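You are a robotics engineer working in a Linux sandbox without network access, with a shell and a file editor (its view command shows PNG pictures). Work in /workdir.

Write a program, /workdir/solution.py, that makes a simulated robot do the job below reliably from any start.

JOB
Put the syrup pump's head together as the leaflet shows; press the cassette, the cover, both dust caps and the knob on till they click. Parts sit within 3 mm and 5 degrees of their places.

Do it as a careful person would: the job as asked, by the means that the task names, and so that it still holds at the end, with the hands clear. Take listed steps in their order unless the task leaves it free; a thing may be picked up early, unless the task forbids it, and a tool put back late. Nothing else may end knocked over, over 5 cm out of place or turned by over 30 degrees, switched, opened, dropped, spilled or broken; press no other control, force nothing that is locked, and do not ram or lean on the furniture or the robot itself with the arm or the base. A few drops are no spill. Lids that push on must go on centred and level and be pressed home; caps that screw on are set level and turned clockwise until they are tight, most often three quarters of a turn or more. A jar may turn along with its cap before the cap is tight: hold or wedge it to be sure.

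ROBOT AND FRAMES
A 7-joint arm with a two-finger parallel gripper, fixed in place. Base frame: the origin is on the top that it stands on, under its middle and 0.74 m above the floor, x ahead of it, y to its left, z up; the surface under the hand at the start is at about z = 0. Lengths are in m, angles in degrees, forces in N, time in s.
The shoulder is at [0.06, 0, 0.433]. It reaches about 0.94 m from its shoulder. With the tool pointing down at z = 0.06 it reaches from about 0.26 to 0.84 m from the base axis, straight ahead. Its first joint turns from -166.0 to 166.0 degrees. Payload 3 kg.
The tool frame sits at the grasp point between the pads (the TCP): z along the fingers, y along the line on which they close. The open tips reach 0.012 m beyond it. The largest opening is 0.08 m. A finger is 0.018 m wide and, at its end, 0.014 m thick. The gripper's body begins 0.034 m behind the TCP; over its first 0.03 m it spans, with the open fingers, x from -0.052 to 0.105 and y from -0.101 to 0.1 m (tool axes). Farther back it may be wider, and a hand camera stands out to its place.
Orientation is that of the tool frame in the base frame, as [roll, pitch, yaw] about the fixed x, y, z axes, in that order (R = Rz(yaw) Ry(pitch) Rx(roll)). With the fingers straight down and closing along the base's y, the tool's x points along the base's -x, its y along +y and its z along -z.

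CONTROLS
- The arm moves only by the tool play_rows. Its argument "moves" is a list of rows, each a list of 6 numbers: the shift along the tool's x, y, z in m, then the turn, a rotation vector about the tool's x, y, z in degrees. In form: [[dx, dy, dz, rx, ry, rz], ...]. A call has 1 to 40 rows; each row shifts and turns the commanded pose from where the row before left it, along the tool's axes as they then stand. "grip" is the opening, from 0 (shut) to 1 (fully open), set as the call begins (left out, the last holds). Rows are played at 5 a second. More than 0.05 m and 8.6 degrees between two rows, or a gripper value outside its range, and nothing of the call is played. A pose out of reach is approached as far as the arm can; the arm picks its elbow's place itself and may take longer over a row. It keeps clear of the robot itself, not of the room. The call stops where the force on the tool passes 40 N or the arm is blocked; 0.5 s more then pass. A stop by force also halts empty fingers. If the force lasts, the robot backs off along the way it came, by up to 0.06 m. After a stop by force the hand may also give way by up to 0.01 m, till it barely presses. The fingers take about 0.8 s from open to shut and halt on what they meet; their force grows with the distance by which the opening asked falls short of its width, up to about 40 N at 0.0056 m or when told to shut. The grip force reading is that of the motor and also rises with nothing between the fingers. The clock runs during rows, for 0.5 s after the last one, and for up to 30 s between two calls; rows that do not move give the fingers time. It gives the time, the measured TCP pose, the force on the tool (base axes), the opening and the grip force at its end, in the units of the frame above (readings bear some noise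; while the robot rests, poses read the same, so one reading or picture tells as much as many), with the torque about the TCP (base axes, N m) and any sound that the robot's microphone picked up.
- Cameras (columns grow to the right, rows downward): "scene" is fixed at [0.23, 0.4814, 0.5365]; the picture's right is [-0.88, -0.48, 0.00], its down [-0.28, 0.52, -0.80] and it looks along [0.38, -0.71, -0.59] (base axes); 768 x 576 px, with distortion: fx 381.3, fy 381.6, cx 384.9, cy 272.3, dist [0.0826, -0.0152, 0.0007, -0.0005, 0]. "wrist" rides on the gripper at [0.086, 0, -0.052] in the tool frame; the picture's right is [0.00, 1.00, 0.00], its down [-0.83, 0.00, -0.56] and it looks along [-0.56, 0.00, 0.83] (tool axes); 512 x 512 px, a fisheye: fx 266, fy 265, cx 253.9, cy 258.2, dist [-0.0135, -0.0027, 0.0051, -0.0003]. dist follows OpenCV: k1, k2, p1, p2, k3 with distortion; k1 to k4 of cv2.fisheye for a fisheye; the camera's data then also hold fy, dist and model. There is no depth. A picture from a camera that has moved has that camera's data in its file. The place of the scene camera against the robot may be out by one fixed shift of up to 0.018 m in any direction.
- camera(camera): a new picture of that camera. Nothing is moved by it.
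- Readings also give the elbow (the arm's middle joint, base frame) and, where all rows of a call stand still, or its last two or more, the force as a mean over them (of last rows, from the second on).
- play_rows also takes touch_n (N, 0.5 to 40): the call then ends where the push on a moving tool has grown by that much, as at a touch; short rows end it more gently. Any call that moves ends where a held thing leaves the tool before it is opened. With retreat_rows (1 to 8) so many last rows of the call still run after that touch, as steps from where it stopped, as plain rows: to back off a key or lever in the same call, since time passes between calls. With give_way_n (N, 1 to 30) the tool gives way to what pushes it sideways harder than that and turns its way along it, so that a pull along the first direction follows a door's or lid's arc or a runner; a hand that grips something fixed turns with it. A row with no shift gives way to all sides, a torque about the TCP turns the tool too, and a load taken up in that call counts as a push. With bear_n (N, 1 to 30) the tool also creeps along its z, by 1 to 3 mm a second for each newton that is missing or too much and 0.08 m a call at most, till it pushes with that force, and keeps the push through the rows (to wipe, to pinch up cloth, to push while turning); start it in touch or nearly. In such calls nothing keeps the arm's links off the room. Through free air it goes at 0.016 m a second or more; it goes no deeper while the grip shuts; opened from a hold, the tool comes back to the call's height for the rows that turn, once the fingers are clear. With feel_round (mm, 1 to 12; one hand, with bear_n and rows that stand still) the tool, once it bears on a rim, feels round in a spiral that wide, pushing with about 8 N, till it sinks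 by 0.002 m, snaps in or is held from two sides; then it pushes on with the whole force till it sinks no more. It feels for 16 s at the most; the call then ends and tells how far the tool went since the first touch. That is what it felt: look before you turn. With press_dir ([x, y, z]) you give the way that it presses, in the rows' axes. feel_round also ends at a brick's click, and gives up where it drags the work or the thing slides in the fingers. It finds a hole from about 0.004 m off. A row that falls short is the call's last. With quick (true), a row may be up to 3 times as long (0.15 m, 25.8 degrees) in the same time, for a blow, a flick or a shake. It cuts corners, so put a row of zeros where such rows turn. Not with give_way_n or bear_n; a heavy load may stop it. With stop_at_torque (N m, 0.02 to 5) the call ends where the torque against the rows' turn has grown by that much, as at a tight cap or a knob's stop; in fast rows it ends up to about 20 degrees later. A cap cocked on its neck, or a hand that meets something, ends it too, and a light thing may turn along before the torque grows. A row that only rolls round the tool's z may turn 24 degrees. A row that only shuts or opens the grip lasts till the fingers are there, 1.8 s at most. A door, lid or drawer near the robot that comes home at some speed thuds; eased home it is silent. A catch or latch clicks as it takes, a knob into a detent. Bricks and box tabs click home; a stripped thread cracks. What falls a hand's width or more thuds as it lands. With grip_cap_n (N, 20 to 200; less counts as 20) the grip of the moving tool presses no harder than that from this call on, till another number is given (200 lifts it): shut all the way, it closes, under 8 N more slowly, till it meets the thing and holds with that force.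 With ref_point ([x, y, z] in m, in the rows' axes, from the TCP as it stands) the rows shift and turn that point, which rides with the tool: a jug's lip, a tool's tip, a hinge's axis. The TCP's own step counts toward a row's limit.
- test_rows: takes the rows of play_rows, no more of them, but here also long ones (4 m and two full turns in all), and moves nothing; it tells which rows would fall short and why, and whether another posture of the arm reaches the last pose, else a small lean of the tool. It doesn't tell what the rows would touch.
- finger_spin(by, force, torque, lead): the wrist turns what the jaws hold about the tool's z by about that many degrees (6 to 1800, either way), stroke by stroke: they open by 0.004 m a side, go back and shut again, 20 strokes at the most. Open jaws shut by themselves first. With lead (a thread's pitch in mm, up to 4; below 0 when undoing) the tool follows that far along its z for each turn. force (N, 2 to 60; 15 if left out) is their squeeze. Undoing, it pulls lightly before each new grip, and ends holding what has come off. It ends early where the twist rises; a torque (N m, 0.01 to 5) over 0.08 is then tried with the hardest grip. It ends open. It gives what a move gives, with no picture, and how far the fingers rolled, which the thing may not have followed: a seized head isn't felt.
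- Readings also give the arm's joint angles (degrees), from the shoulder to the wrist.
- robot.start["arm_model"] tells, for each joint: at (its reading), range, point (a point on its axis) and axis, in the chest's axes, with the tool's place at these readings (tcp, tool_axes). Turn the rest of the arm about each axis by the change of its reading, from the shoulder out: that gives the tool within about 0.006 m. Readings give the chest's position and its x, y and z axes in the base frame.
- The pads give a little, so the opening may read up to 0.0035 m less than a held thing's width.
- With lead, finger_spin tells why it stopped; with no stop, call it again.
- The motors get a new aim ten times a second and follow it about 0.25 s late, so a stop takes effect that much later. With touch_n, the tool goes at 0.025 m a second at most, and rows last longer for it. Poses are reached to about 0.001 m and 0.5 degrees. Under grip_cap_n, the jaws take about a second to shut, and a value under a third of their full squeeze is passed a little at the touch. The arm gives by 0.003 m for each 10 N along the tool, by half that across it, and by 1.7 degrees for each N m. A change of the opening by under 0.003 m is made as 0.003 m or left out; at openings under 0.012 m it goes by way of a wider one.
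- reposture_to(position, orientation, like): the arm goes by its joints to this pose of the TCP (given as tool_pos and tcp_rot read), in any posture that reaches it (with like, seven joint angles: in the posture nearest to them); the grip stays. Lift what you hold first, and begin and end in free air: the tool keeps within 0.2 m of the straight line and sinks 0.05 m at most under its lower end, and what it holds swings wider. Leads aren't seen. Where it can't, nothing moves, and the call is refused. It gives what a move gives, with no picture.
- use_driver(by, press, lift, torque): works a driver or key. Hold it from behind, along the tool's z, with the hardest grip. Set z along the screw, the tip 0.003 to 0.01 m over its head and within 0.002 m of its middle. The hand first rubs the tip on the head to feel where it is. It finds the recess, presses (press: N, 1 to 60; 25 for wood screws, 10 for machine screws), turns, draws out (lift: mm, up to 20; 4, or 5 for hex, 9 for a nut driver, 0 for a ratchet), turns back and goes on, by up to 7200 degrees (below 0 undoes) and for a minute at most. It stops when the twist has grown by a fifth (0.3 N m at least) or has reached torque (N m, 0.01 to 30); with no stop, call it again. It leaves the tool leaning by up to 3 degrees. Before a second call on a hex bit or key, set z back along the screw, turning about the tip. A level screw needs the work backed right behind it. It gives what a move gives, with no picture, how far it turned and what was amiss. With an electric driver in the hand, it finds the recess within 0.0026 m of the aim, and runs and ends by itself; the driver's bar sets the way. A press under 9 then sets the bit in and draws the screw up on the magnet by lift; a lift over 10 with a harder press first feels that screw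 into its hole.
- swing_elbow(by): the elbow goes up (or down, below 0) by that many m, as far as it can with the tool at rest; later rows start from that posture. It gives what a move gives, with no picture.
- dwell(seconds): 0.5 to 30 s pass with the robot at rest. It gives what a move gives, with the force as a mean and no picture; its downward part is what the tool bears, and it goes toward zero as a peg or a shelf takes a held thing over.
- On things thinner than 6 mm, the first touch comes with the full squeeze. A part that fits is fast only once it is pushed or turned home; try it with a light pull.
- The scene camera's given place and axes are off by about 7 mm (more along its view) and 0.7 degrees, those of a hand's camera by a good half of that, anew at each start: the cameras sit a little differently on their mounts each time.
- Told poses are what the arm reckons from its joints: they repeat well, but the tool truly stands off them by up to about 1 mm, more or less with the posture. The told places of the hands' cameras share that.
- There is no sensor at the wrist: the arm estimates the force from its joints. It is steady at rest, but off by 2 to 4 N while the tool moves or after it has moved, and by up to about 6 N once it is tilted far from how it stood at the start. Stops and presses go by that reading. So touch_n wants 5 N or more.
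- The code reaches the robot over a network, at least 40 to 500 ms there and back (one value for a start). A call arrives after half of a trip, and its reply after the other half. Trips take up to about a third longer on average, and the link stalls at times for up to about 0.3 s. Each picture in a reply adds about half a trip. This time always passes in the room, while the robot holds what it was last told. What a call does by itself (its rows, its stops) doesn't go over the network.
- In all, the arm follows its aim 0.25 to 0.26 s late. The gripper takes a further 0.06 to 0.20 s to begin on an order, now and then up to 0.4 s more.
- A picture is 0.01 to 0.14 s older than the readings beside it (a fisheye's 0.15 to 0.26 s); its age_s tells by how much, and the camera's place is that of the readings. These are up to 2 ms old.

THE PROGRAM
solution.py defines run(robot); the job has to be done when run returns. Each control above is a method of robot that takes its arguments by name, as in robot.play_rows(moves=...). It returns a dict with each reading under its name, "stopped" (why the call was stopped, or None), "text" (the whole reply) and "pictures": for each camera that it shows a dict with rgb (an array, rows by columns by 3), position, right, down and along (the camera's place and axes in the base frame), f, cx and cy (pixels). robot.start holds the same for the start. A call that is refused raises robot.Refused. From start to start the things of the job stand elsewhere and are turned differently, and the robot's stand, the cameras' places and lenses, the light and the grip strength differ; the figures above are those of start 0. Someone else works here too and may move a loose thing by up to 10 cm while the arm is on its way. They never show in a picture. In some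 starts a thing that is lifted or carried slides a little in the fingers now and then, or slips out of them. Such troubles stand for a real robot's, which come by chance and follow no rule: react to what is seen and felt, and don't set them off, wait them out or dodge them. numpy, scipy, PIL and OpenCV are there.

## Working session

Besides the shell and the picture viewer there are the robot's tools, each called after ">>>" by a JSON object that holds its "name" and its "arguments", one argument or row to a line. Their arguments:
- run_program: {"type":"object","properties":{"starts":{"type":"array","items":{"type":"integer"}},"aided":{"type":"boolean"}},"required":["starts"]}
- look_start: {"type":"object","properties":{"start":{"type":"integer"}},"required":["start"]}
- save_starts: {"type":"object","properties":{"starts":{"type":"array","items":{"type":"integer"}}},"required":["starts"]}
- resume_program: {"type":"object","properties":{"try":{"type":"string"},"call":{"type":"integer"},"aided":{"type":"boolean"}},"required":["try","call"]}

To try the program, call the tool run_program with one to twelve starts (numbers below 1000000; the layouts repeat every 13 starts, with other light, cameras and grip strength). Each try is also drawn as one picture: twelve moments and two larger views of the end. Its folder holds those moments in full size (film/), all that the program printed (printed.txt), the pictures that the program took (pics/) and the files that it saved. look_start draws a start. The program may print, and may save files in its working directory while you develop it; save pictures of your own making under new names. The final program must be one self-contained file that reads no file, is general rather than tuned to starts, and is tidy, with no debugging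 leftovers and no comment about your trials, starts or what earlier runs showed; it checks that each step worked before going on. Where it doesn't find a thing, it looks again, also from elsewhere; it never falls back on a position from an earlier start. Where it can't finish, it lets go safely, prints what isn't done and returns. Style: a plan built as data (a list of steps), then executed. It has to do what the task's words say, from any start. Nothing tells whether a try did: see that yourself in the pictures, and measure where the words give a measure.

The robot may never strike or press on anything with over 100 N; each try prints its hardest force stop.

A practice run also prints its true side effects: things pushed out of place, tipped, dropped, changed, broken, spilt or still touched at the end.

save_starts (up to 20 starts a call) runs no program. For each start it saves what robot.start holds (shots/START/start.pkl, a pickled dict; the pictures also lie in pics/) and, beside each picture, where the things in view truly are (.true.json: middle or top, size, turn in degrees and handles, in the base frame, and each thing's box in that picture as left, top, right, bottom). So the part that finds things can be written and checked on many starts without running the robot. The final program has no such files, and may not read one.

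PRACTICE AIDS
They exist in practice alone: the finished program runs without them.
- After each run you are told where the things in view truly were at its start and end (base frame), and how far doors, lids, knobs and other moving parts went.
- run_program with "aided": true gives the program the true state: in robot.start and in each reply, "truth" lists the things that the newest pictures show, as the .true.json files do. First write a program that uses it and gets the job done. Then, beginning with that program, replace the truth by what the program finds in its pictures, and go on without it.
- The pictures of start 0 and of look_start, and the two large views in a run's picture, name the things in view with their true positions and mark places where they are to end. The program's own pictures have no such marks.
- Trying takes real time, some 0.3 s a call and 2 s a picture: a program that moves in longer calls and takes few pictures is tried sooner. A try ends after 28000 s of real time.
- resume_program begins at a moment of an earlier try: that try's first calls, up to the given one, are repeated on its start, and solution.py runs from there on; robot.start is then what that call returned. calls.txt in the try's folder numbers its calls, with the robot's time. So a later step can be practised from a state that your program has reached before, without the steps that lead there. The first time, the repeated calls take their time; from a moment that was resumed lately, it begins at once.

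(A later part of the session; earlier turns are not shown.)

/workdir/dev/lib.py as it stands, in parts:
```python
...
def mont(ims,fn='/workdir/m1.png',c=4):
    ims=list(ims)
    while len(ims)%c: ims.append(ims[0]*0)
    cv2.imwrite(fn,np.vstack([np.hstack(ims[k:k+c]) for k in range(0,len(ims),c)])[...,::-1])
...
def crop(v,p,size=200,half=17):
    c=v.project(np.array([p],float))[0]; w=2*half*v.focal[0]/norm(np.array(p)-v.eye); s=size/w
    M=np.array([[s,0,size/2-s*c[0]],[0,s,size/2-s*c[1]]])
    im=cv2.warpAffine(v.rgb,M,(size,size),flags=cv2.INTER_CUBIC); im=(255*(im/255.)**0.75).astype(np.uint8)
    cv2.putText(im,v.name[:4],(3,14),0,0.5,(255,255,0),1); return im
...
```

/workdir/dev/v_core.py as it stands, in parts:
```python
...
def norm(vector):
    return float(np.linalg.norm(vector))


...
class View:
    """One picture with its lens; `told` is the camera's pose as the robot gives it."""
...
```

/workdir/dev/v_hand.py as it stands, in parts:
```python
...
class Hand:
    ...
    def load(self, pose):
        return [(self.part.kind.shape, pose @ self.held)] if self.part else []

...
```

View /workdir/runs/049_start10012/film.png

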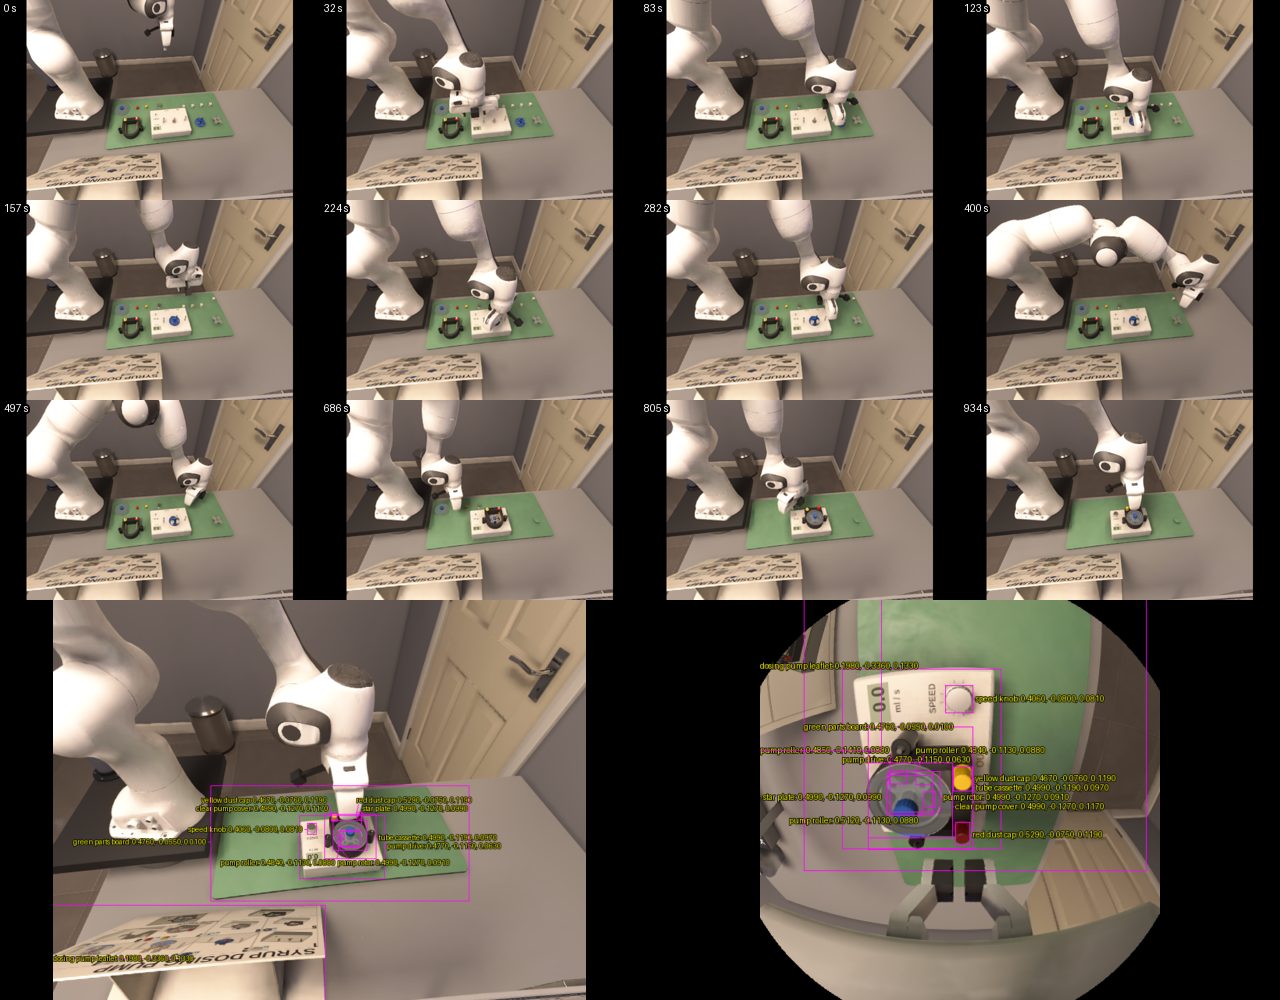

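```bash
cd /workdir; ls runs/049_start10012 | head -20; ls runs/049_start10012/pics | tail -8; ls runs/049_start10012/film; cat dev/lib.py | head -80
```

```text
calls.txt
film
film.png
pics
printed.txt
solution.py
547_wrist.json
547_wrist.png
550_wrist.json
550_wrist.png
559_wrist.json
559_wrist.png
561_wrist.json
561_wrist.png
00_0s.png
01_32s.png
02_83s.png
03_123s.png
04_157s.png
05_224s.png
06_282s.png
07_400s.png
08_497s.png
09_686s.png
10_805s.png
11_934s.png
"""offline: the program's code in one namespace plus loaders"""
import pickle,glob,os,sys
_src=''.join(open(f'/workdir/dev/{n}.py').read() for n in open('/workdir/dev/order.txt').read().split())
VERBOSE=True
exec(compile(_src,'solution','exec'))
np.set_printoptions(precision=2,suppress=True,linewidth=170)
def pz(P): return f"({P[0,3]:.2f} {P[1,3]:.2f} {P[2,3]:.2f} yaw {yaw_of(P):.2f} tilt {tilt_of(P):.2f})"
def load1(f,corr=None,off=None):
    d=pickle.load(open(f,'rb')); v=View(d['pic']); v.name=f.split('/')[-1]; r=d['reply']
    v.truth=d['truth']; v.reply=r; v.opening=r['opening']*1000
    if v.fisheye:
        v.tool=frame(np.array(r['tool_pos'])*1000); v.tool[:3,:3]=Rotation.from_euler('xyz',r['tcp_rot'],degrees=True).as_matrix()
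        v.occluders=[(hand_shape(v.opening),v.tool)]
        v.pose=shifted(v.told,-(d['off'] if off is None else off))@(d['corr'] if corr is None else corr)
    return v
class Run:
    def __init__(s,path): s.f={int(f.split('/')[-1][1:4]):f for f in glob.glob(path+'/v*.pkl')}; s.c={}
    def __getitem__(s,i):
        if i not in s.c: s.c[i]=load1(s.f[i])
        return s.c[i]
    def __len__(s): return len(s.f)
def overlay(v,items,size=400,name='',draw=True,pad=1.15,others=()):
    allp=[visible_edges(v,shape,pose,others)[1] for shape,pose in items]
    px=np.vstack(allp)
    if len(px)==0: return np.zeros((size,size,3),np.uint8)
    c=(px.min(0)+px.max(0))/2; w=(px.max(0)-px.min(0)).max()*pad+8; s=size/w
    M=np.array([[s,0,size/2-s*c[0]],[0,s,size/2-s*c[1]]])
    im=cv2.warpAffine(v.rgb,M,(size,size),flags=cv2.INTER_CUBIC); im=(255*(im/255.)**0.8).astype(np.uint8)
    if draw:
        for p in px@M[:,:2].T+M[:,2]: cv2.circle(im,(int(round(p[0]*8)),int(round(p[1]*8))),7,(255,0,255),-1,cv2.LINE_AA,3)
    cv2.putText(im,name or v.name[:-4],(3,14),0,0.5,(255,255,0),1)
    return im
def mont(ims,fn='/workdir/m1.png',c=4):
    ims=list(ims)
    while len(ims)%c: ims.append(ims[0]*0)
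    cv2.imwrite(fn,np.vstack([np.hstack(ims[k:k+c]) for k in range(0,len(ims),c)])[...,::-1])
KINDS={k.name:k for k in (ROTOR,ROLLER,STAR,CASSETTE,COVER,RED_CAP,YELLOW_CAP,KNOB)}
class FakeArm(Arm):
    def __init__(s): s.chain=Chain(pickle.load(open('/workdir/shots/0/start.pkl','rb'))); s.shoulder=np.array([60,0,433.]); s.roll_range=[-208,118]; s.opening=30; s.refusals=[]
def job_at(R,i):
    st=pickle.load(open(R.f[i],'rb'))['state']; j=Job.__new__(Job); j.arm=FakeArm(); b=j.bench=Bench()
    b.drive,b.mat=st['drive'],st['mat']; b.built={PLAN[k]:p for k,p in st['built'].items()}
    b.loose=[Part(KINDS[n],p,q) for n,p,q in st['loose']]
    j.part=st['part'] and Part(KINDS[st['part']],None); j.held=st['held']; j.arm.aim=j.arm.pose=R[i].tool; j.arm.opening=R[i].opening; j.arm.joints=np.array(R[i].reply['joint angles'])
    return j
def crop(v,p,size=200,half=17):
    c=v.project(np.array([p],float))[0]; w=2*half*v.focal[0]/norm(np.array(p)-v.eye); s=size/w
    M=np.array([[s,0,size/2-s*c[0]],[0,s,size/2-s*c[1]]])
    im=cv2.warpAffine(v.rgb,M,(size,size),flags=cv2.INTER_CUBIC); im=(255*(im/255.)**0.75).astype(np.uint8)
    cv2.putText(im,v.name[:4],(3,14),0,0.5,(255,255,0),1); return im
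def true_of(v,word,tilted=False):
    return next((t for t in v.truth if word in t['name'] and (t['tilt'] or not tilted)),None)
```

```bash
cd /workdir; head -c 900 runs/049_start10012/calls.txt; echo; grep -c "" runs/049_start10012/calls.txt; grep -il snap runs/049_start10012/* ; cat runs/049_start10012/pics/561_wrist.json; cat runs/049_start10012/printed.txt
```

```text
1 0.1 s camera
2 1.2 s play_rows
3 1.3 s test_rows
4 6.3 s play_rows
5 6.4 s camera
6 9.9 s reposture_to
7 10.0 s camera
8 13.8 s reposture_to
9 13.9 s camera
10 17.4 s reposture_to
11 17.4 s camera
12 19.3 s reposture_to
13 19.4 s camera
14 22.5 s reposture_to
15 22.6 s camera
16 23.1 s test_rows
17 26.1 s play_rows
18 26.2 s camera
19 26.8 s test_rows
20 31.0 s play_rows
21 31.1 s camera
22 31.7 s test_rows
23 34.7 s play_rows
24 34.8 s camera
25 35.5 s test_rows
26 39.1 s play_rows
27 39.2 s camera
28 50.4 s reposture_to
29 50.5 s camera
30 66.2 s reposture_to
31 66.2 s camera
32 82.5 s reposture_to
33 83.5 s reposture_to
34 83.6 s camera
35 88.1 s play_rows
36 89.5 s reposture_to
37 90.7 s play_rows
38 90.8 s test_rows
39 90.9 s camera
40 93.8 s play_rows
41 95.7 s play_rows
42 97.3 s play_rows
43 98.6 s play_rows
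44 100.6 s reposture_to
45 107.4 s reposture_to
46 107.5 s camera
47 1
513
runs/049_start10012/solution.py
{"position": [0.3891, -0.0795, 0.2043], "right": [-0.0125, 0.9999, 0.0001], "down": [0.8269, 0.0103, 0.5623], "along": [0.5622, 0.0071, -0.827], "f": 266.0, "cx": 253.9, "cy": 258.2, "fy": 265.0, "dist": [-0.0135, -0.0027, 0.0051, -0.0003], "model": "fisheye", "age_s": 0.223}first roller onto its pin: the roller is not where it was
third roller onto its pin: the roller slipped out of the fingers
third roller onto its pin: the roller slipped out of the fingers
fourth roller onto its pin: the roller slipped out of the fingers
knob onto the spindle: the knob slipped out of the fingersgrep: runs/049_start10012/film: Is a directory
grep: runs/049_start10012/pics: Is a directory
```

```bash
cd /workdir/dev; cat > t.py <<'E'
from lib import *
import json
D={10000:((731,-77),(483,-86)),10001:((730,-108),(482,-127)),10002:((769,-117),(521,-124)),10003:((491,-605),(308,-438)),
10004:((767,-116),(519,-125)),10005:((739,-75),(492,-82)),10006:((491,-605),(308,-438)),10007:((728,-71),(480,-80)),
10008:((750,-69),(502,-87)),10009:((723,-125),(475,-136)),10010:((727,-77),(479,-83)),10011:((738,-75),(490,-89)),10012:((746,-111),(499,-127))}
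ims=[]
for s,(star,rot) in D.items():
    d=glob.glob(f'/workdir/runs/04[89]_start{s}')[0]
    fs=sorted(glob.glob(d+'/pics/*_wrist.json')); J=[json.load(open(f)) for f in fs]
    def tcp(j):
        R=np.array([j['right'],j['down'],j['along']]).T
        T=np.array([[0,1,0],[-.83,0,-.56],[-.56,0,.83]]).T
        return 1000*np.array(j['position'])-R@T.T@np.array([86,0,-52.])
    k=next(i for i,j in enumerate(J) if norm(tcp(j)[:2]-star)<14 and tcp(j)[2]<65)
    i=max(i for i in range(k) if norm(tcp(J[i])[:2]-rot)<110)
    pic=dict(J[i]); pic['rgb']=cv2.imread(fs[i][:-4]+'png')[...,::-1].copy()
    v=View(pic); v.name=str(s)[1:]
    ims.append(crop(v,(*rot,92),size=240,half=42))
mont(ims,c=5)
E
python3 t.py
```

```text
(no output)
```

View /workdir/m1.png

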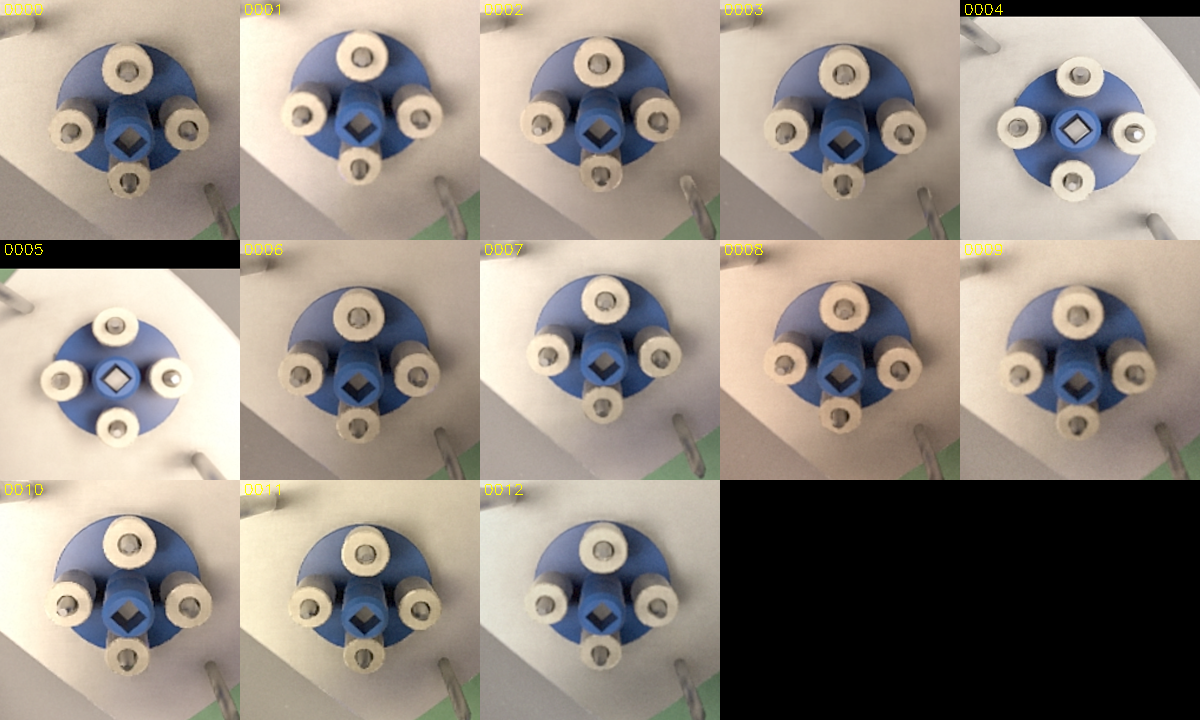

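>>> {"name": "run_program", "arguments": {
  "starts": [20113,20231,20349,20467,20585,20703,20821,20939,21057,21175,21293,21411]
}}

```text
start 20113: the program ran to its end; ended at 730 s after 414 calls; force stops 0; side effects: none; picture: runs/050_start20113/film.png
truly, at the start (base frame, m): pump drive middle [0.477, -0.115, 0.063], turned -179.0 degrees; pump rotor middle [0.651, -0.113, 0.027], turned -179.0 degrees; pump roller middle [0.745, -0.001, 0.019], turned 91.0 degrees; pump roller middle [0.69, -0.002, 0.019], turned 91.0 degrees; pump roller middle [0.635, -0.003, 0.019], turned 91.0 degrees; pump roller middle [0.58, -0.004, 0.019], turned 91.0 degrees; star plate middle [0.746, -0.111, 0.021], turned -179.0 degrees; tube cassette middle [0.272, -0.12, 0.035], turned -179.0 degrees; clear pump cover middle [0.21, 0.016, 0.023], turned 91.0 degrees; red dust cap middle [0.3, 0.018, 0.019], turned 91.0 degrees; yellow dust cap middle [0.355, 0.018, 0.019], turned 91.0 degrees; speed knob middle [0.435, 0.019, 0.019], turned 91.0 degrees; dosing pump leaflet middle [0.198, -0.336, 0.133], turned 177.0 degrees; green parts board middle [0.476, -0.055, 0.01], turned -179.0 degrees
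truly, at the end (base frame, m): pump drive middle [0.477, -0.115, 0.063], turned -179.0 degrees; pump rotor middle [0.499, -0.126, 0.091], turned -178.0 degrees; pump roller middle [0.486, -0.141, 0.088], turned 90.0 degrees; pump roller middle [0.513, -0.112, 0.088], turned 135.0 degrees; pump roller middle [0.485, -0.112, 0.088], turned -114.0 degrees; star plate middle [0.5, -0.126, 0.099], turned -178.0 degrees; tube cassette middle [0.499, -0.119, 0.097], turned -179.0 degrees; clear pump cover middle [0.499, -0.127, 0.117], turned -104.0 degrees; red dust cap middle [0.529, -0.075, 0.119], turned 90.0 degrees; yellow dust cap middle [0.467, -0.076, 0.12], turned 91.0 degrees; speed knob middle [0.406, -0.08, 0.081], turned 166.0 degrees; green parts board middle [0.476, -0.055, 0.01], turned -179.0 degrees; dosing pump leaflet middle [0.198, -0.336, 0.133], turned 177.0 degrees
second roller onto its pin: the roller is not where it was

start 20231: the program ran to its end; ended at 700 s after 395 calls; force stops 0; side effects: none; picture: runs/050_start20231/film.png
truly, at the start (base frame, m): pump drive middle [0.461, -0.075, 0.063], turned 180.0 degrees; pump rotor middle [0.636, -0.076, 0.027], turned 180.0 degrees; pump roller middle [0.732, 0.033, 0.019], turned 90.0 degrees; pump roller middle [0.677, 0.034, 0.019], turned 90.0 degrees; pump roller middle [0.622, 0.034, 0.019], turned 90.0 degrees; pump roller middle [0.567, 0.035, 0.019], turned 90.0 degrees; star plate middle [0.731, -0.077, 0.021], turned 180.0 degrees; tube cassette middle [0.256, -0.075, 0.035], turned 180.0 degrees; clear pump cover middle [0.197, 0.062, 0.023], turned 90.0 degrees; red dust cap middle [0.287, 0.062, 0.019], turned 90.0 degrees; yellow dust cap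 middle [0.342, 0.061, 0.019], turned 90.0 degrees; speed knob middle [0.422, 0.061, 0.019], turned 90.0 degrees
truly, at the end (base frame, m): pump drive middle [0.461, -0.075, 0.063], turned 180.0 degrees; pump rotor middle [0.483, -0.087, 0.091], turned 179.0 degrees; pump roller middle [0.498, -0.073, 0.088], turned -46.0 degrees; pump roller middle [0.469, -0.073, 0.088], turned 91.0 degrees; pump roller middle [0.469, -0.1, 0.088], turned 44.0 degrees; star plate middle [0.483, -0.087, 0.099], turned -179.0 degrees; tube cassette middle [0.483, -0.079, 0.097], turned 180.0 degrees; clear pump cover middle [0.483, -0.087, 0.117], turned -106.0 degrees; red dust cap middle [0.514, -0.036, 0.12], turned 88.0 degrees; yellow dust cap middle [0.452, -0.036, 0.119], turned 90.0 degrees; speed knob middle [0.391, -0.038, 0.081], turned 165.0 degrees; green parts board middle [0.462, -0.015, 0.01], turned 180.0 degrees; dosing pump leaflet middle [0.137, -0.323, 0.133], turned -175.0 degrees

start 20349: the program ran to its end; ended at 726 s after 408 calls; force stops 0; side effects: none; picture: runs/050_start20349/film.png
truly, at the start (base frame, m): pump drive middle [0.46, -0.116, 0.063], turned -178.0 degrees; pump rotor middle [0.635, -0.11, 0.027], turned -178.0 degrees; pump roller middle [0.726, 0.002, 0.019], turned 92.0 degrees; pump roller middle [0.672, 0.001, 0.019], turned 92.0 degrees; pump roller middle [0.617, -0.001, 0.019], turned 92.0 degrees; pump roller middle [0.562, -0.003, 0.019], turned 92.0 degrees; star plate middle [0.73, -0.108, 0.021], turned -178.0 degrees; tube cassette middle [0.255, -0.124, 0.035], turned -178.0 degrees; clear pump cover middle [0.191, 0.011, 0.023], turned 92.0 degrees; red dust cap middle [0.281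, 0.014, 0.019], turned 92.0 degrees; yellow dust cap middle [0.336, 0.016, 0.019], turned 92.0 degrees; speed knob middle [0.416, 0.018, 0.019], turned 92.0 degrees; dosing pump leaflet middle [0.225, -0.344, 0.133], turned 177.0 degrees; green parts board middle [0.458, -0.056, 0.01], turned -178.0 degrees
truly, at the end (base frame, m): pump drive middle [0.46, -0.116, 0.063], turned -178.0 degrees; pump rotor middle [0.483, -0.127, 0.091], turned -178.0 degrees; pump roller middle [0.497, -0.113, 0.088], turned 79.0 degrees; pump roller middle [0.468, -0.114, 0.088], turned 95.0 degrees; pump roller middle [0.469, -0.142, 0.088], turned 45.0 degrees; star plate middle [0.483, -0.127, 0.099], turned -178.0 degrees; tube cassette middle [0.482, -0.119, 0.097], turned -178.0 degrees; clear pump cover middle [0.482, -0.127, 0.117], turned 77.0 degrees; red dust cap middle [0.512, -0.075, 0.12], turned 151.0 degrees; yellow dust cap middle [0.45, -0.077, 0.119], turned 92.0 degrees; speed knob middle [0.389, -0.082, 0.081], turned 166.0 degrees; green parts board middle [0.458, -0.056, 0.01], turned -178.0 degrees; dosing pump leaflet middle [0.225, -0.344, 0.133], turned 177.0 degrees

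start 20467: the program ran to its end; ended at 779 s after 404 calls; force stops 0; side effects: none; picture: runs/050_start20467/film.png
truly, at the start (base frame, m): pump drive middle [0.499, -0.112, 0.063], turned 179.0 degrees; pump rotor middle [0.674, -0.115, 0.027], turned 179.0 degrees; pump roller middle [0.771, -0.007, 0.019], turned 89.0 degrees; pump roller middle [0.716, -0.006, 0.019], turned 89.0 degrees; pump roller middle [0.661, -0.005, 0.019], turned 89.0 degrees; pump roller middle [0.606, -0.004, 0.019], turned 89.0 degrees; star plate middle [0.769, -0.117, 0.021], turned 179.0 degrees; tube cassette middle [0.294, -0.111, 0.035], turned 179.0 degrees; clear pump cover middle [0.236, 0.027, 0.023], turned 89.0 degrees; red dust cap middle [0.326, 0.026, 0.019], turned 89.0 degrees; yellow dust cap middle [0.381, 0.025, 0.019], turned 89.0 degrees; speed knob middle [0.461, 0.023, 0.019], turned 89.0 degrees; green parts board middle [0.5, -0.052, 0.01], turned 179.0 degrees
truly, at the end (base frame, m): pump drive middle [0.499, -0.112, 0.063], turned 179.0 degrees; pump rotor middle [0.521, -0.125, 0.091], turned 179.0 degrees; pump roller middle [0.507, -0.11, 0.088], turned 89.0 degrees; pump roller middle [0.535, -0.111, 0.088], turned 75.0 degrees; pump roller middle [0.506, -0.139, 0.088], turned 42.0 degrees; star plate middle [0.52, -0.125, 0.099], turned 178.0 degrees; tube cassette middle [0.521, -0.117, 0.097], turned 179.0 degrees; clear pump cover middle [0.521, -0.125, 0.117], turned -120.0 degrees; red dust cap middle [0.553, -0.074, 0.119], turned 149.0 degrees; yellow dust cap middle [0.491, -0.073, 0.119], turned 89.0 degrees; speed knob middle [0.43, -0.075, 0.081], turned -174.0 degrees; green parts board middle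 [0.5, -0.052, 0.01], turned 179.0 degrees

start 20585: the program ran to its end; ended at 750 s after 437 calls; force stops 0; side effects: none; picture: runs/050_start20585/film.png
truly, at the start (base frame, m): pump drive middle [0.3, -0.414, 0.063], turned 135.0 degrees; pump rotor middle [0.424, -0.537, 0.027], turned 135.0 degrees; pump roller middle [0.569, -0.527, 0.019], turned 45.0 degrees; pump roller middle [0.53, -0.488, 0.019], turned 45.0 degrees; pump roller middle [0.491, -0.449, 0.019], turned 45.0 degrees; pump roller middle [0.452, -0.41, 0.019], turned 45.0 degrees; star plate middle [0.491, -0.605, 0.021], turned 135.0 degrees; tube cassette middle [0.154, -0.27, 0.035], turned 135.0 degrees; clear pump cover middle [0.209, -0.131, 0.023], turned 45.0 degrees; red dust cap middle [0.272, -0.195, 0.019], turned 45.0 degrees; yellow dust cap middle [0.311, -0.233, 0.019], turned 45.0 degrees; speed knob middle [0.368, -0.29, 0.019], turned 45.0 degrees; dosing pump leaflet middle [-0.078, -0.364, 0.133], turned 136.0 degrees; green parts board middle [0.343, -0.371, 0.01], turned 135.0 degrees; three line pump unit middle [-0.081, -0.689, 0.03], turned -45.0 degrees; mixing block middle [0.051, -0.822, 0.03], turned -45.0 degrees
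truly, at the end (base frame, m): pump drive middle [0.301, -0.414, 0.063], turned 135.0 degrees; pump rotor middle [0.308, -0.438, 0.091], turned 137.0 degrees; pump roller middle [0.288, -0.439, 0.088], turned 46.0 degrees; pump roller middle [0.308, -0.418, 0.088], turned 4.0 degrees; pump roller middle [0.328, -0.437, 0.088], turned -165.0 degrees; star plate middle [0.308, -0.438, 0.099], turned 137.0 degrees; tube cassette middle [0.313, -0.432, 0.097], turned 135.0 degrees; clear pump cover middle [0.308, -0.438, 0.117], turned 135.0 degrees; red dust cap middle [0.366, -0.424, 0.119], turned 104.0 degrees; yellow dust cap middle [0.322, -0.38, 0.12], turned 45.0 degrees; speed knob middle [0.277, -0.339, 0.081], turned 120.0 degrees; green parts board middle [0.343, -0.371, 0.01], turned 135.0 degrees; dosing pump leaflet middle [-0.078, -0.364, 0.133], turned 136.0 degrees
rotor onto the shaft: the rotor is not where it was

start 20703: the program ran to its end; ended at 833 s after 452 calls; force stops 0; side effects: none; picture: runs/050_start20703/film.png
truly, at the start (base frame, m): pump drive middle [0.497, -0.113, 0.063], turned 179.0 degrees; pump rotor middle [0.672, -0.115, 0.027], turned 179.0 degrees; pump roller middle [0.768, -0.006, 0.019], turned 89.0 degrees; pump roller middle [0.713, -0.005, 0.019], turned 89.0 degrees; pump roller middle [0.658, -0.005, 0.019], turned 89.0 degrees; pump roller middle [0.603, -0.004, 0.019], turned 89.0 degrees; star plate middle [0.767, -0.116, 0.021], turned 179.0 degrees; tube cassette middle [0.292, -0.112, 0.035], turned 179.0 degrees; clear pump cover middle [0.233, 0.026, 0.023], turned 89.0 degrees; red dust cap middle [0.323, 0.025, 0.019], turned 89.0 degrees; yellow dust cap middle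 [0.378, 0.024, 0.019], turned 89.0 degrees; speed knob middle [0.458, 0.023, 0.019], turned 89.0 degrees; dosing pump leaflet middle [0.185, -0.353, 0.133], turned 174.0 degrees; green parts board middle [0.497, -0.053, 0.01], turned 179.0 degrees; three line pump unit middle [0.43, -0.595, 0.03], turned 0.0 degrees; mixing block middle [0.618, -0.595, 0.03], turned 0.0 degrees
truly, at the end (base frame, m): pump drive middle [0.497, -0.113, 0.063], turned 179.0 degrees; pump rotor middle [0.519, -0.125, 0.091], turned 178.0 degrees; pump roller middle [0.506, -0.111, 0.088], turned 88.0 degrees; pump roller middle [0.533, -0.111, 0.088], turned 133.0 degrees; pump roller middle [0.505, -0.139, 0.088], turned 42.0 degrees; star plate middle [0.519, -0.126, 0.099], turned 178.0 degrees; tube cassette middle [0.519, -0.117, 0.097], turned 179.0 degrees; clear pump cover middle [0.519, -0.125, 0.117], turned -121.0 degrees; red dust cap middle [0.55, -0.074, 0.119], turned 149.0 degrees; yellow dust cap middle [0.488, -0.073, 0.119], turned 89.0 degrees; speed knob middle [0.427, -0.076, 0.081], turned -137.0 degrees; green parts board middle [0.497, -0.053, 0.01], turned 179.0 degrees; dosing pump leaflet middle [0.185, -0.353, 0.133], turned 174.0 degrees
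cassette onto the posts: the cassette is not where it was
knob onto the spindle: the knob slipped out of the fingers

start 20821: the program ran to its end; ended at 668 s after 404 calls; force stops 0; side effects: none; picture: runs/050_start20821/film.png
truly, at the start (base frame, m): pump drive middle [0.469, -0.069, 0.063], turned 179.0 degrees; pump rotor middle [0.644, -0.072, 0.027], turned 179.0 degrees; pump roller middle [0.742, 0.035, 0.019], turned 89.0 degrees; pump roller middle [0.687, 0.037, 0.019], turned 89.0 degrees; pump roller middle [0.632, 0.038, 0.019], turned 89.0 degrees; pump roller middle [0.577, 0.039, 0.019], turned 89.0 degrees; star plate middle [0.739, -0.075, 0.021], turned 179.0 degrees; tube cassette middle [0.264, -0.066, 0.035], turned 179.0 degrees; clear pump cover middle [0.207, 0.072, 0.023], turned 89.0 degrees; red dust cap middle [0.297, 0.07, 0.019], turned 89.0 degrees; yellow dust cap middle [0.352, 0.069, 0.019], turned 89.0 degrees; speed knob middle [0.432, 0.067, 0.019], turned 89.0 degrees; dosing pump leaflet middle [0.135, -0.298, 0.133], turned -175.0 degrees; tonic syrup canister middle [0.28, -0.545, 0.043], turned 0.0 degrees; lime syrup canister middle [0.205, -0.545, 0.043], turned 0.0 degrees
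truly, at the end (base frame, m): pump drive middle [0.469, -0.069, 0.063], turned 179.0 degrees; pump rotor middle [0.492, -0.082, 0.091], turned 180.0 degrees; pump roller middle [0.478, -0.095, 0.088], turned 72.0 degrees; pump roller middle [0.478, -0.068, 0.088], turned 17.0 degrees; pump roller middle [0.506, -0.068, 0.088], turned -135.0 degrees; star plate middle [0.492, -0.082, 0.099], turned 180.0 degrees; tube cassette middle [0.491, -0.073, 0.097], turned 179.0 degrees; clear pump cover middle [0.491, -0.081, 0.117], turned -120.0 degrees; red dust cap middle [0.524, -0.031, 0.12], turned 89.0 degrees; yellow dust cap middle [0.462, -0.03, 0.12], turned 89.0 degrees; speed knob middle [0.4, -0.031, 0.081], turned 164.0 degrees; green parts board middle [0.471, -0.009, 0.01], turned 179.0 degrees; dosing pump leaflet middle [0.135, -0.298, 0.133], turned -175.0 degrees

start 20939: the program ran to its end; ended at 791 s after 432 calls; force stops 0; side effects: none; picture: runs/050_start20939/film.png
truly, at the start (base frame, m): pump drive middle [0.3, -0.414, 0.063], turned 135.0 degrees; pump rotor middle [0.424, -0.537, 0.027], turned 135.0 degrees; pump roller middle [0.569, -0.527, 0.019], turned 45.0 degrees; pump roller middle [0.53, -0.488, 0.019], turned 45.0 degrees; pump roller middle [0.491, -0.449, 0.019], turned 45.0 degrees; pump roller middle [0.452, -0.41, 0.019], turned 45.0 degrees; star plate middle [0.491, -0.605, 0.021], turned 135.0 degrees; tube cassette middle [0.154, -0.27, 0.035], turned 135.0 degrees; clear pump cover middle [0.209, -0.131, 0.023], turned 45.0 degrees; red dust cap middle [0.272, -0.195, 0.019], turned 45.0 degrees; yellow dust cap middle [0.311, -0.233, 0.019], turned 45.0 degrees; speed knob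 middle [0.368, -0.29, 0.019], turned 45.0 degrees; dosing pump leaflet middle [-0.1, -0.36, 0.133], turned 146.0 degrees; three line pump unit middle [-0.081, -0.689, 0.03], turned -45.0 degrees; mixing block middle [0.051, -0.822, 0.03], turned -45.0 degrees; green parts board middle [0.343, -0.371, 0.01], turned 135.0 degrees
truly, at the end (base frame, m): pump drive middle [0.301, -0.414, 0.063], turned 135.0 degrees; pump rotor middle [0.308, -0.438, 0.091], turned 136.0 degrees; pump roller middle [0.288, -0.439, 0.088], turned 44.0 degrees; pump roller middle [0.328, -0.438, 0.088], turned 92.0 degrees; pump roller middle [0.308, -0.419, 0.088], turned -75.0 degrees; star plate middle [0.308, -0.438, 0.099], turned 136.0 degrees; tube cassette middle [0.313, -0.432, 0.097], turned 135.0 degrees; clear pump cover middle [0.308, -0.438, 0.117], turned 135.0 degrees; red dust cap middle [0.366, -0.425, 0.12], turned 105.0 degrees; yellow dust cap middle [0.322, -0.38, 0.119], turned 45.0 degrees; speed knob middle [0.277, -0.339, 0.081], turned 120.0 degrees; green parts board middle [0.343, -0.371, 0.01], turned 135.0 degrees; dosing pump leaflet middle [-0.1, -0.36, 0.133], turned 146.0 degrees

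start 21057: the program ran to its end; ended at 803 s after 408 calls; force stops 0; side effects: none; picture: runs/050_start21057/film.png
truly, at the start (base frame, m): pump drive middle [0.458, -0.068, 0.063], turned 179.0 degrees; pump rotor middle [0.633, -0.07, 0.027], turned 179.0 degrees; pump roller middle [0.729, 0.039, 0.019], turned 89.0 degrees; pump roller middle [0.674, 0.04, 0.019], turned 89.0 degrees; pump roller middle [0.619, 0.04, 0.019], turned 89.0 degrees; pump roller middle [0.564, 0.041, 0.019], turned 89.0 degrees; star plate middle [0.728, -0.071, 0.021], turned 179.0 degrees; tube cassette middle [0.253, -0.067, 0.035], turned 179.0 degrees; clear pump cover middle [0.195, 0.071, 0.023], turned 89.0 degrees; red dust cap middle [0.285, 0.07, 0.019], turned 89.0 degrees; yellow dust cap middle [0.34, 0.069, 0.019], turned 89.0 degrees; speed knob middle [0.42, 0.068, 0.019], turned 89.0 degrees; green parts board middle [0.459, -0.008, 0.01], turned 179.0 degrees; dosing pump leaflet middle [0.178, -0.306, 0.133], turned 177.0 degrees
truly, at the end (base frame, m): pump drive middle [0.458, -0.068, 0.063], turned 179.0 degrees; pump rotor middle [0.48, -0.08, 0.091], turned 179.0 degrees; pump roller middle [0.466, -0.094, 0.088], turned 88.0 degrees; pump roller middle [0.467, -0.066, 0.088], turned 73.0 degrees; pump roller middle [0.495, -0.066, 0.088], turned -136.0 degrees; star plate middle [0.481, -0.08, 0.099], turned 179.0 degrees; tube cassette middle [0.48, -0.072, 0.097], turned 179.0 degrees; clear pump cover middle [0.48, -0.08, 0.117], turned 59.0 degrees; red dust cap middle [0.512, -0.029, 0.119], turned 90.0 degrees; yellow dust cap middle [0.45, -0.028, 0.119], turned 89.0 degrees; speed knob middle [0.389, -0.031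, 0.081], turned 165.0 degrees; green parts board middle [0.459, -0.008, 0.01], turned 179.0 degrees; dosing pump leaflet middle [0.178, -0.306, 0.133], turned 177.0 degrees

start 21175: the program ran to its end; ended at 745 s after 421 calls; force stops 0; side effects: none; picture: runs/050_start21175/film.png
truly, at the start (base frame, m): pump drive middle [0.48, -0.075, 0.063], turned -179.0 degrees; pump rotor middle [0.655, -0.071, 0.027], turned -179.0 degrees; pump roller middle [0.748, 0.041, 0.019], turned 91.0 degrees; pump roller middle [0.693, 0.04, 0.019], turned 91.0 degrees; pump roller middle [0.638, 0.039, 0.019], turned 91.0 degrees; pump roller middle [0.583, 0.037, 0.019], turned 91.0 degrees; star plate middle [0.75, -0.069, 0.021], turned -179.0 degrees; tube cassette middle [0.276, -0.082, 0.035], turned -179.0 degrees; clear pump cover middle [0.212, 0.053, 0.023], turned 91.0 degrees; red dust cap middle [0.302, 0.055, 0.019], turned 91.0 degrees; yellow dust cap middle [0.357, 0.057, 0.019], turned 91.0 degrees; speed knob middle [0.437, 0.059, 0.019], turned 91.0 degrees; green parts board middle [0.479, -0.015, 0.01], turned -179.0 degrees
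truly, at the end (base frame, m): pump drive middle [0.481, -0.075, 0.063], turned -179.0 degrees; pump rotor middle [0.503, -0.087, 0.091], turned -179.0 degrees; pump roller middle [0.49, -0.102, 0.088], turned 88.0 degrees; pump roller middle [0.517, -0.072, 0.088], turned -7.0 degrees; pump roller middle [0.489, -0.073, 0.088], turned -29.0 degrees; star plate middle [0.504, -0.087, 0.099], turned -178.0 degrees; tube cassette middle [0.503, -0.079, 0.097], turned -178.0 degrees; clear pump cover middle [0.503, -0.087, 0.117], turned -119.0 degrees; red dust cap middle [0.532, -0.035, 0.119], turned 77.0 degrees; yellow dust cap middle [0.47, -0.037, 0.119], turned 92.0 degrees; speed knob middle [0.41, -0.041, 0.081], turned 167.0 degrees; green parts board middle [0.479, -0.015, 0.01], turned -179.0 degrees
second roller onto its pin: the roller is not where it was

start 21293: the program ran to its end; ended at 703 s after 429 calls; force stops 0; side effects: none; picture: runs/050_start21293/film.png
truly, at the start (base frame, m): pump drive middle [0.453, -0.124, 0.063], turned 180.0 degrees; pump rotor middle [0.628, -0.125, 0.027], turned 180.0 degrees; pump roller middle [0.724, -0.015, 0.019], turned 90.0 degrees; pump roller middle [0.669, -0.015, 0.019], turned 90.0 degrees; pump roller middle [0.614, -0.015, 0.019], turned 90.0 degrees; pump roller middle [0.559, -0.014, 0.019], turned 90.0 degrees; star plate middle [0.723, -0.125, 0.021], turned 180.0 degrees; tube cassette middle [0.248, -0.125, 0.035], turned 180.0 degrees; clear pump cover middle [0.189, 0.013, 0.023], turned 90.0 degrees; red dust cap middle [0.279, 0.012, 0.019], turned 90.0 degrees; yellow dust cap middle [0.334, 0.012, 0.019], turned 90.0 degrees; speed knob middle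 [0.414, 0.011, 0.019], turned 90.0 degrees; green parts board middle [0.453, -0.064, 0.01], turned 180.0 degrees
truly, at the end (base frame, m): pump drive middle [0.453, -0.124, 0.063], turned 180.0 degrees; pump rotor middle [0.475, -0.136, 0.091], turned -180.0 degrees; pump roller middle [0.462, -0.122, 0.088], turned 26.0 degrees; pump roller middle [0.49, -0.122, 0.088], turned 136.0 degrees; pump roller middle [0.462, -0.15, 0.088], turned 45.0 degrees; star plate middle [0.476, -0.137, 0.099], turned -179.0 degrees; tube cassette middle [0.475, -0.128, 0.097], turned 180.0 degrees; clear pump cover middle [0.475, -0.136, 0.117], turned 75.0 degrees; red dust cap middle [0.507, -0.085, 0.12], turned 149.0 degrees; yellow dust cap middle [0.445, -0.085, 0.12], turned 90.0 degrees; speed knob middle [0.383, -0.088, 0.081], turned 165.0 degrees; green parts board middle [0.453, -0.064, 0.01], turned 180.0 degrees; dosing pump leaflet middle [0.239, -0.352, 0.133], turned 175.0 degrees
third roller onto its pin: the roller slipped out of the fingers

start 21411: the program ran to its end; ended at 839 s after 414 calls; force stops 0; side effects: none; picture: runs/050_start21411/film.png
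truly, at the start (base frame, m): pump drive middle [0.457, -0.07, 0.063], turned 179.0 degrees; pump rotor middle [0.632, -0.074, 0.027], turned 179.0 degrees; pump roller middle [0.729, 0.034, 0.019], turned 89.0 degrees; pump roller middle [0.675, 0.035, 0.019], turned 89.0 degrees; pump roller middle [0.62, 0.036, 0.019], turned 89.0 degrees; pump roller middle [0.565, 0.037, 0.019], turned 89.0 degrees; star plate middle [0.727, -0.076, 0.021], turned 179.0 degrees; tube cassette middle [0.252, -0.068, 0.035], turned 179.0 degrees; clear pump cover middle [0.195, 0.071, 0.023], turned 89.0 degrees; red dust cap middle [0.285, 0.069, 0.019], turned 89.0 degrees; yellow dust cap middle [0.34, 0.067, 0.019], turned 89.0 degrees; speed knob middle [0.42, 0.066, 0.019], turned 89.0 degrees; dosing pump leaflet middle [0.228, -0.306, 0.133], turned -178.0 degrees; three line pump unit middle [0.43, -0.545, 0.03], turned 0.0 degrees; green parts board middle [0.458, -0.01, 0.01], turned 179.0 degrees; cola syrup canister middle [0.13, -0.545, 0.043], turned 0.0 degrees
truly, at the end (base frame, m): pump drive middle [0.457, -0.07, 0.063], turned 179.0 degrees; pump rotor middle [0.479, -0.083, 0.091], turned -180.0 degrees; pump roller middle [0.493, -0.069, 0.088], turned -106.0 degrees; pump roller middle [0.465, -0.097, 0.088], turned 89.0 degrees; pump roller middle [0.465, -0.069, 0.088], turned -45.0 degrees; star plate middle [0.48, -0.083, 0.099], turned -180.0 degrees; tube cassette middle [0.479, -0.075, 0.097], turned 179.0 degrees; clear pump cover middle [0.479, -0.083, 0.117], turned -106.0 degrees; red dust cap middle [0.512, -0.033, 0.12], turned 88.0 degrees; yellow dust cap middle [0.45, -0.031, 0.12], turned 89.0 degrees; speed knob middle [0.388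, -0.033, 0.081], turned 163.0 degrees; green parts board middle [0.459, -0.01, 0.01], turned 179.0 degrees; dosing pump leaflet middle [0.228, -0.306, 0.133], turned -178.0 degrees
rotor onto the shaft: the rotor is not where it was
```

```bash
cd /workdir/dev; python3 - <<'E'
s=open('t.py').read()
a=s.index('D={'); b=s.index('ims=[]')
s=s[:a]+'''D={20113:((746,-111),(499,-126)),20231:((731,-77),(483,-87)),20349:((730,-108),(483,-127)),20467:((769,-117),(521,-125)),
20585:((491,-605),(308,-438)),20703:((767,-116),(519,-125)),20821:((739,-75),(492,-82)),20939:((491,-605),(308,-438)),
21057:((728,-71),(480,-80)),21175:((750,-69),(503,-87)),21293:((723,-125),(475,-136)),21411:((727,-76),(479,-83))}
ends=[]
'''+s[b:]
s=s.replace("04[89]_start","050_start").replace("mont(ims,c=5)","""    pic=dict(J[-1]); pic['rgb']=cv2.imread(fs[-1][:-4]+'png')[...,::-1].copy()
    ends.append(cv2.resize(pic['rgb'][20:420,56:456],(240,240),interpolation=cv2.INTER_AREA))
mont(ims+ends,c=6)""")
open('t.py','w').write(s)
E
python3 t.py; cmp /workdir/solution.py /workdir/runs/050_start21411/solution.py && echo same; grep -l Stopped /workdir/runs/0{48,49,50}_*/printed.txt; cat /workdir/runs/0{48,49,50}_*/printed.txt | grep -o "slipped out\|not where it was" | sort | uniq -c; grep -l "slipped" /workdir/runs/0{48,49,50}_*/printed.txt;  grep -l "not where" /workdir/runs/0{48,49,50}_*/printed.txt | wc -l
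```

```text
same
     12 not where it was
      6 slipped out
/workdir/runs/049_start10012/printed.txt
/workdir/runs/050_start20703/printed.txt
/workdir/runs/050_start21293/printed.txt
12
```

View /workdir/m1.png

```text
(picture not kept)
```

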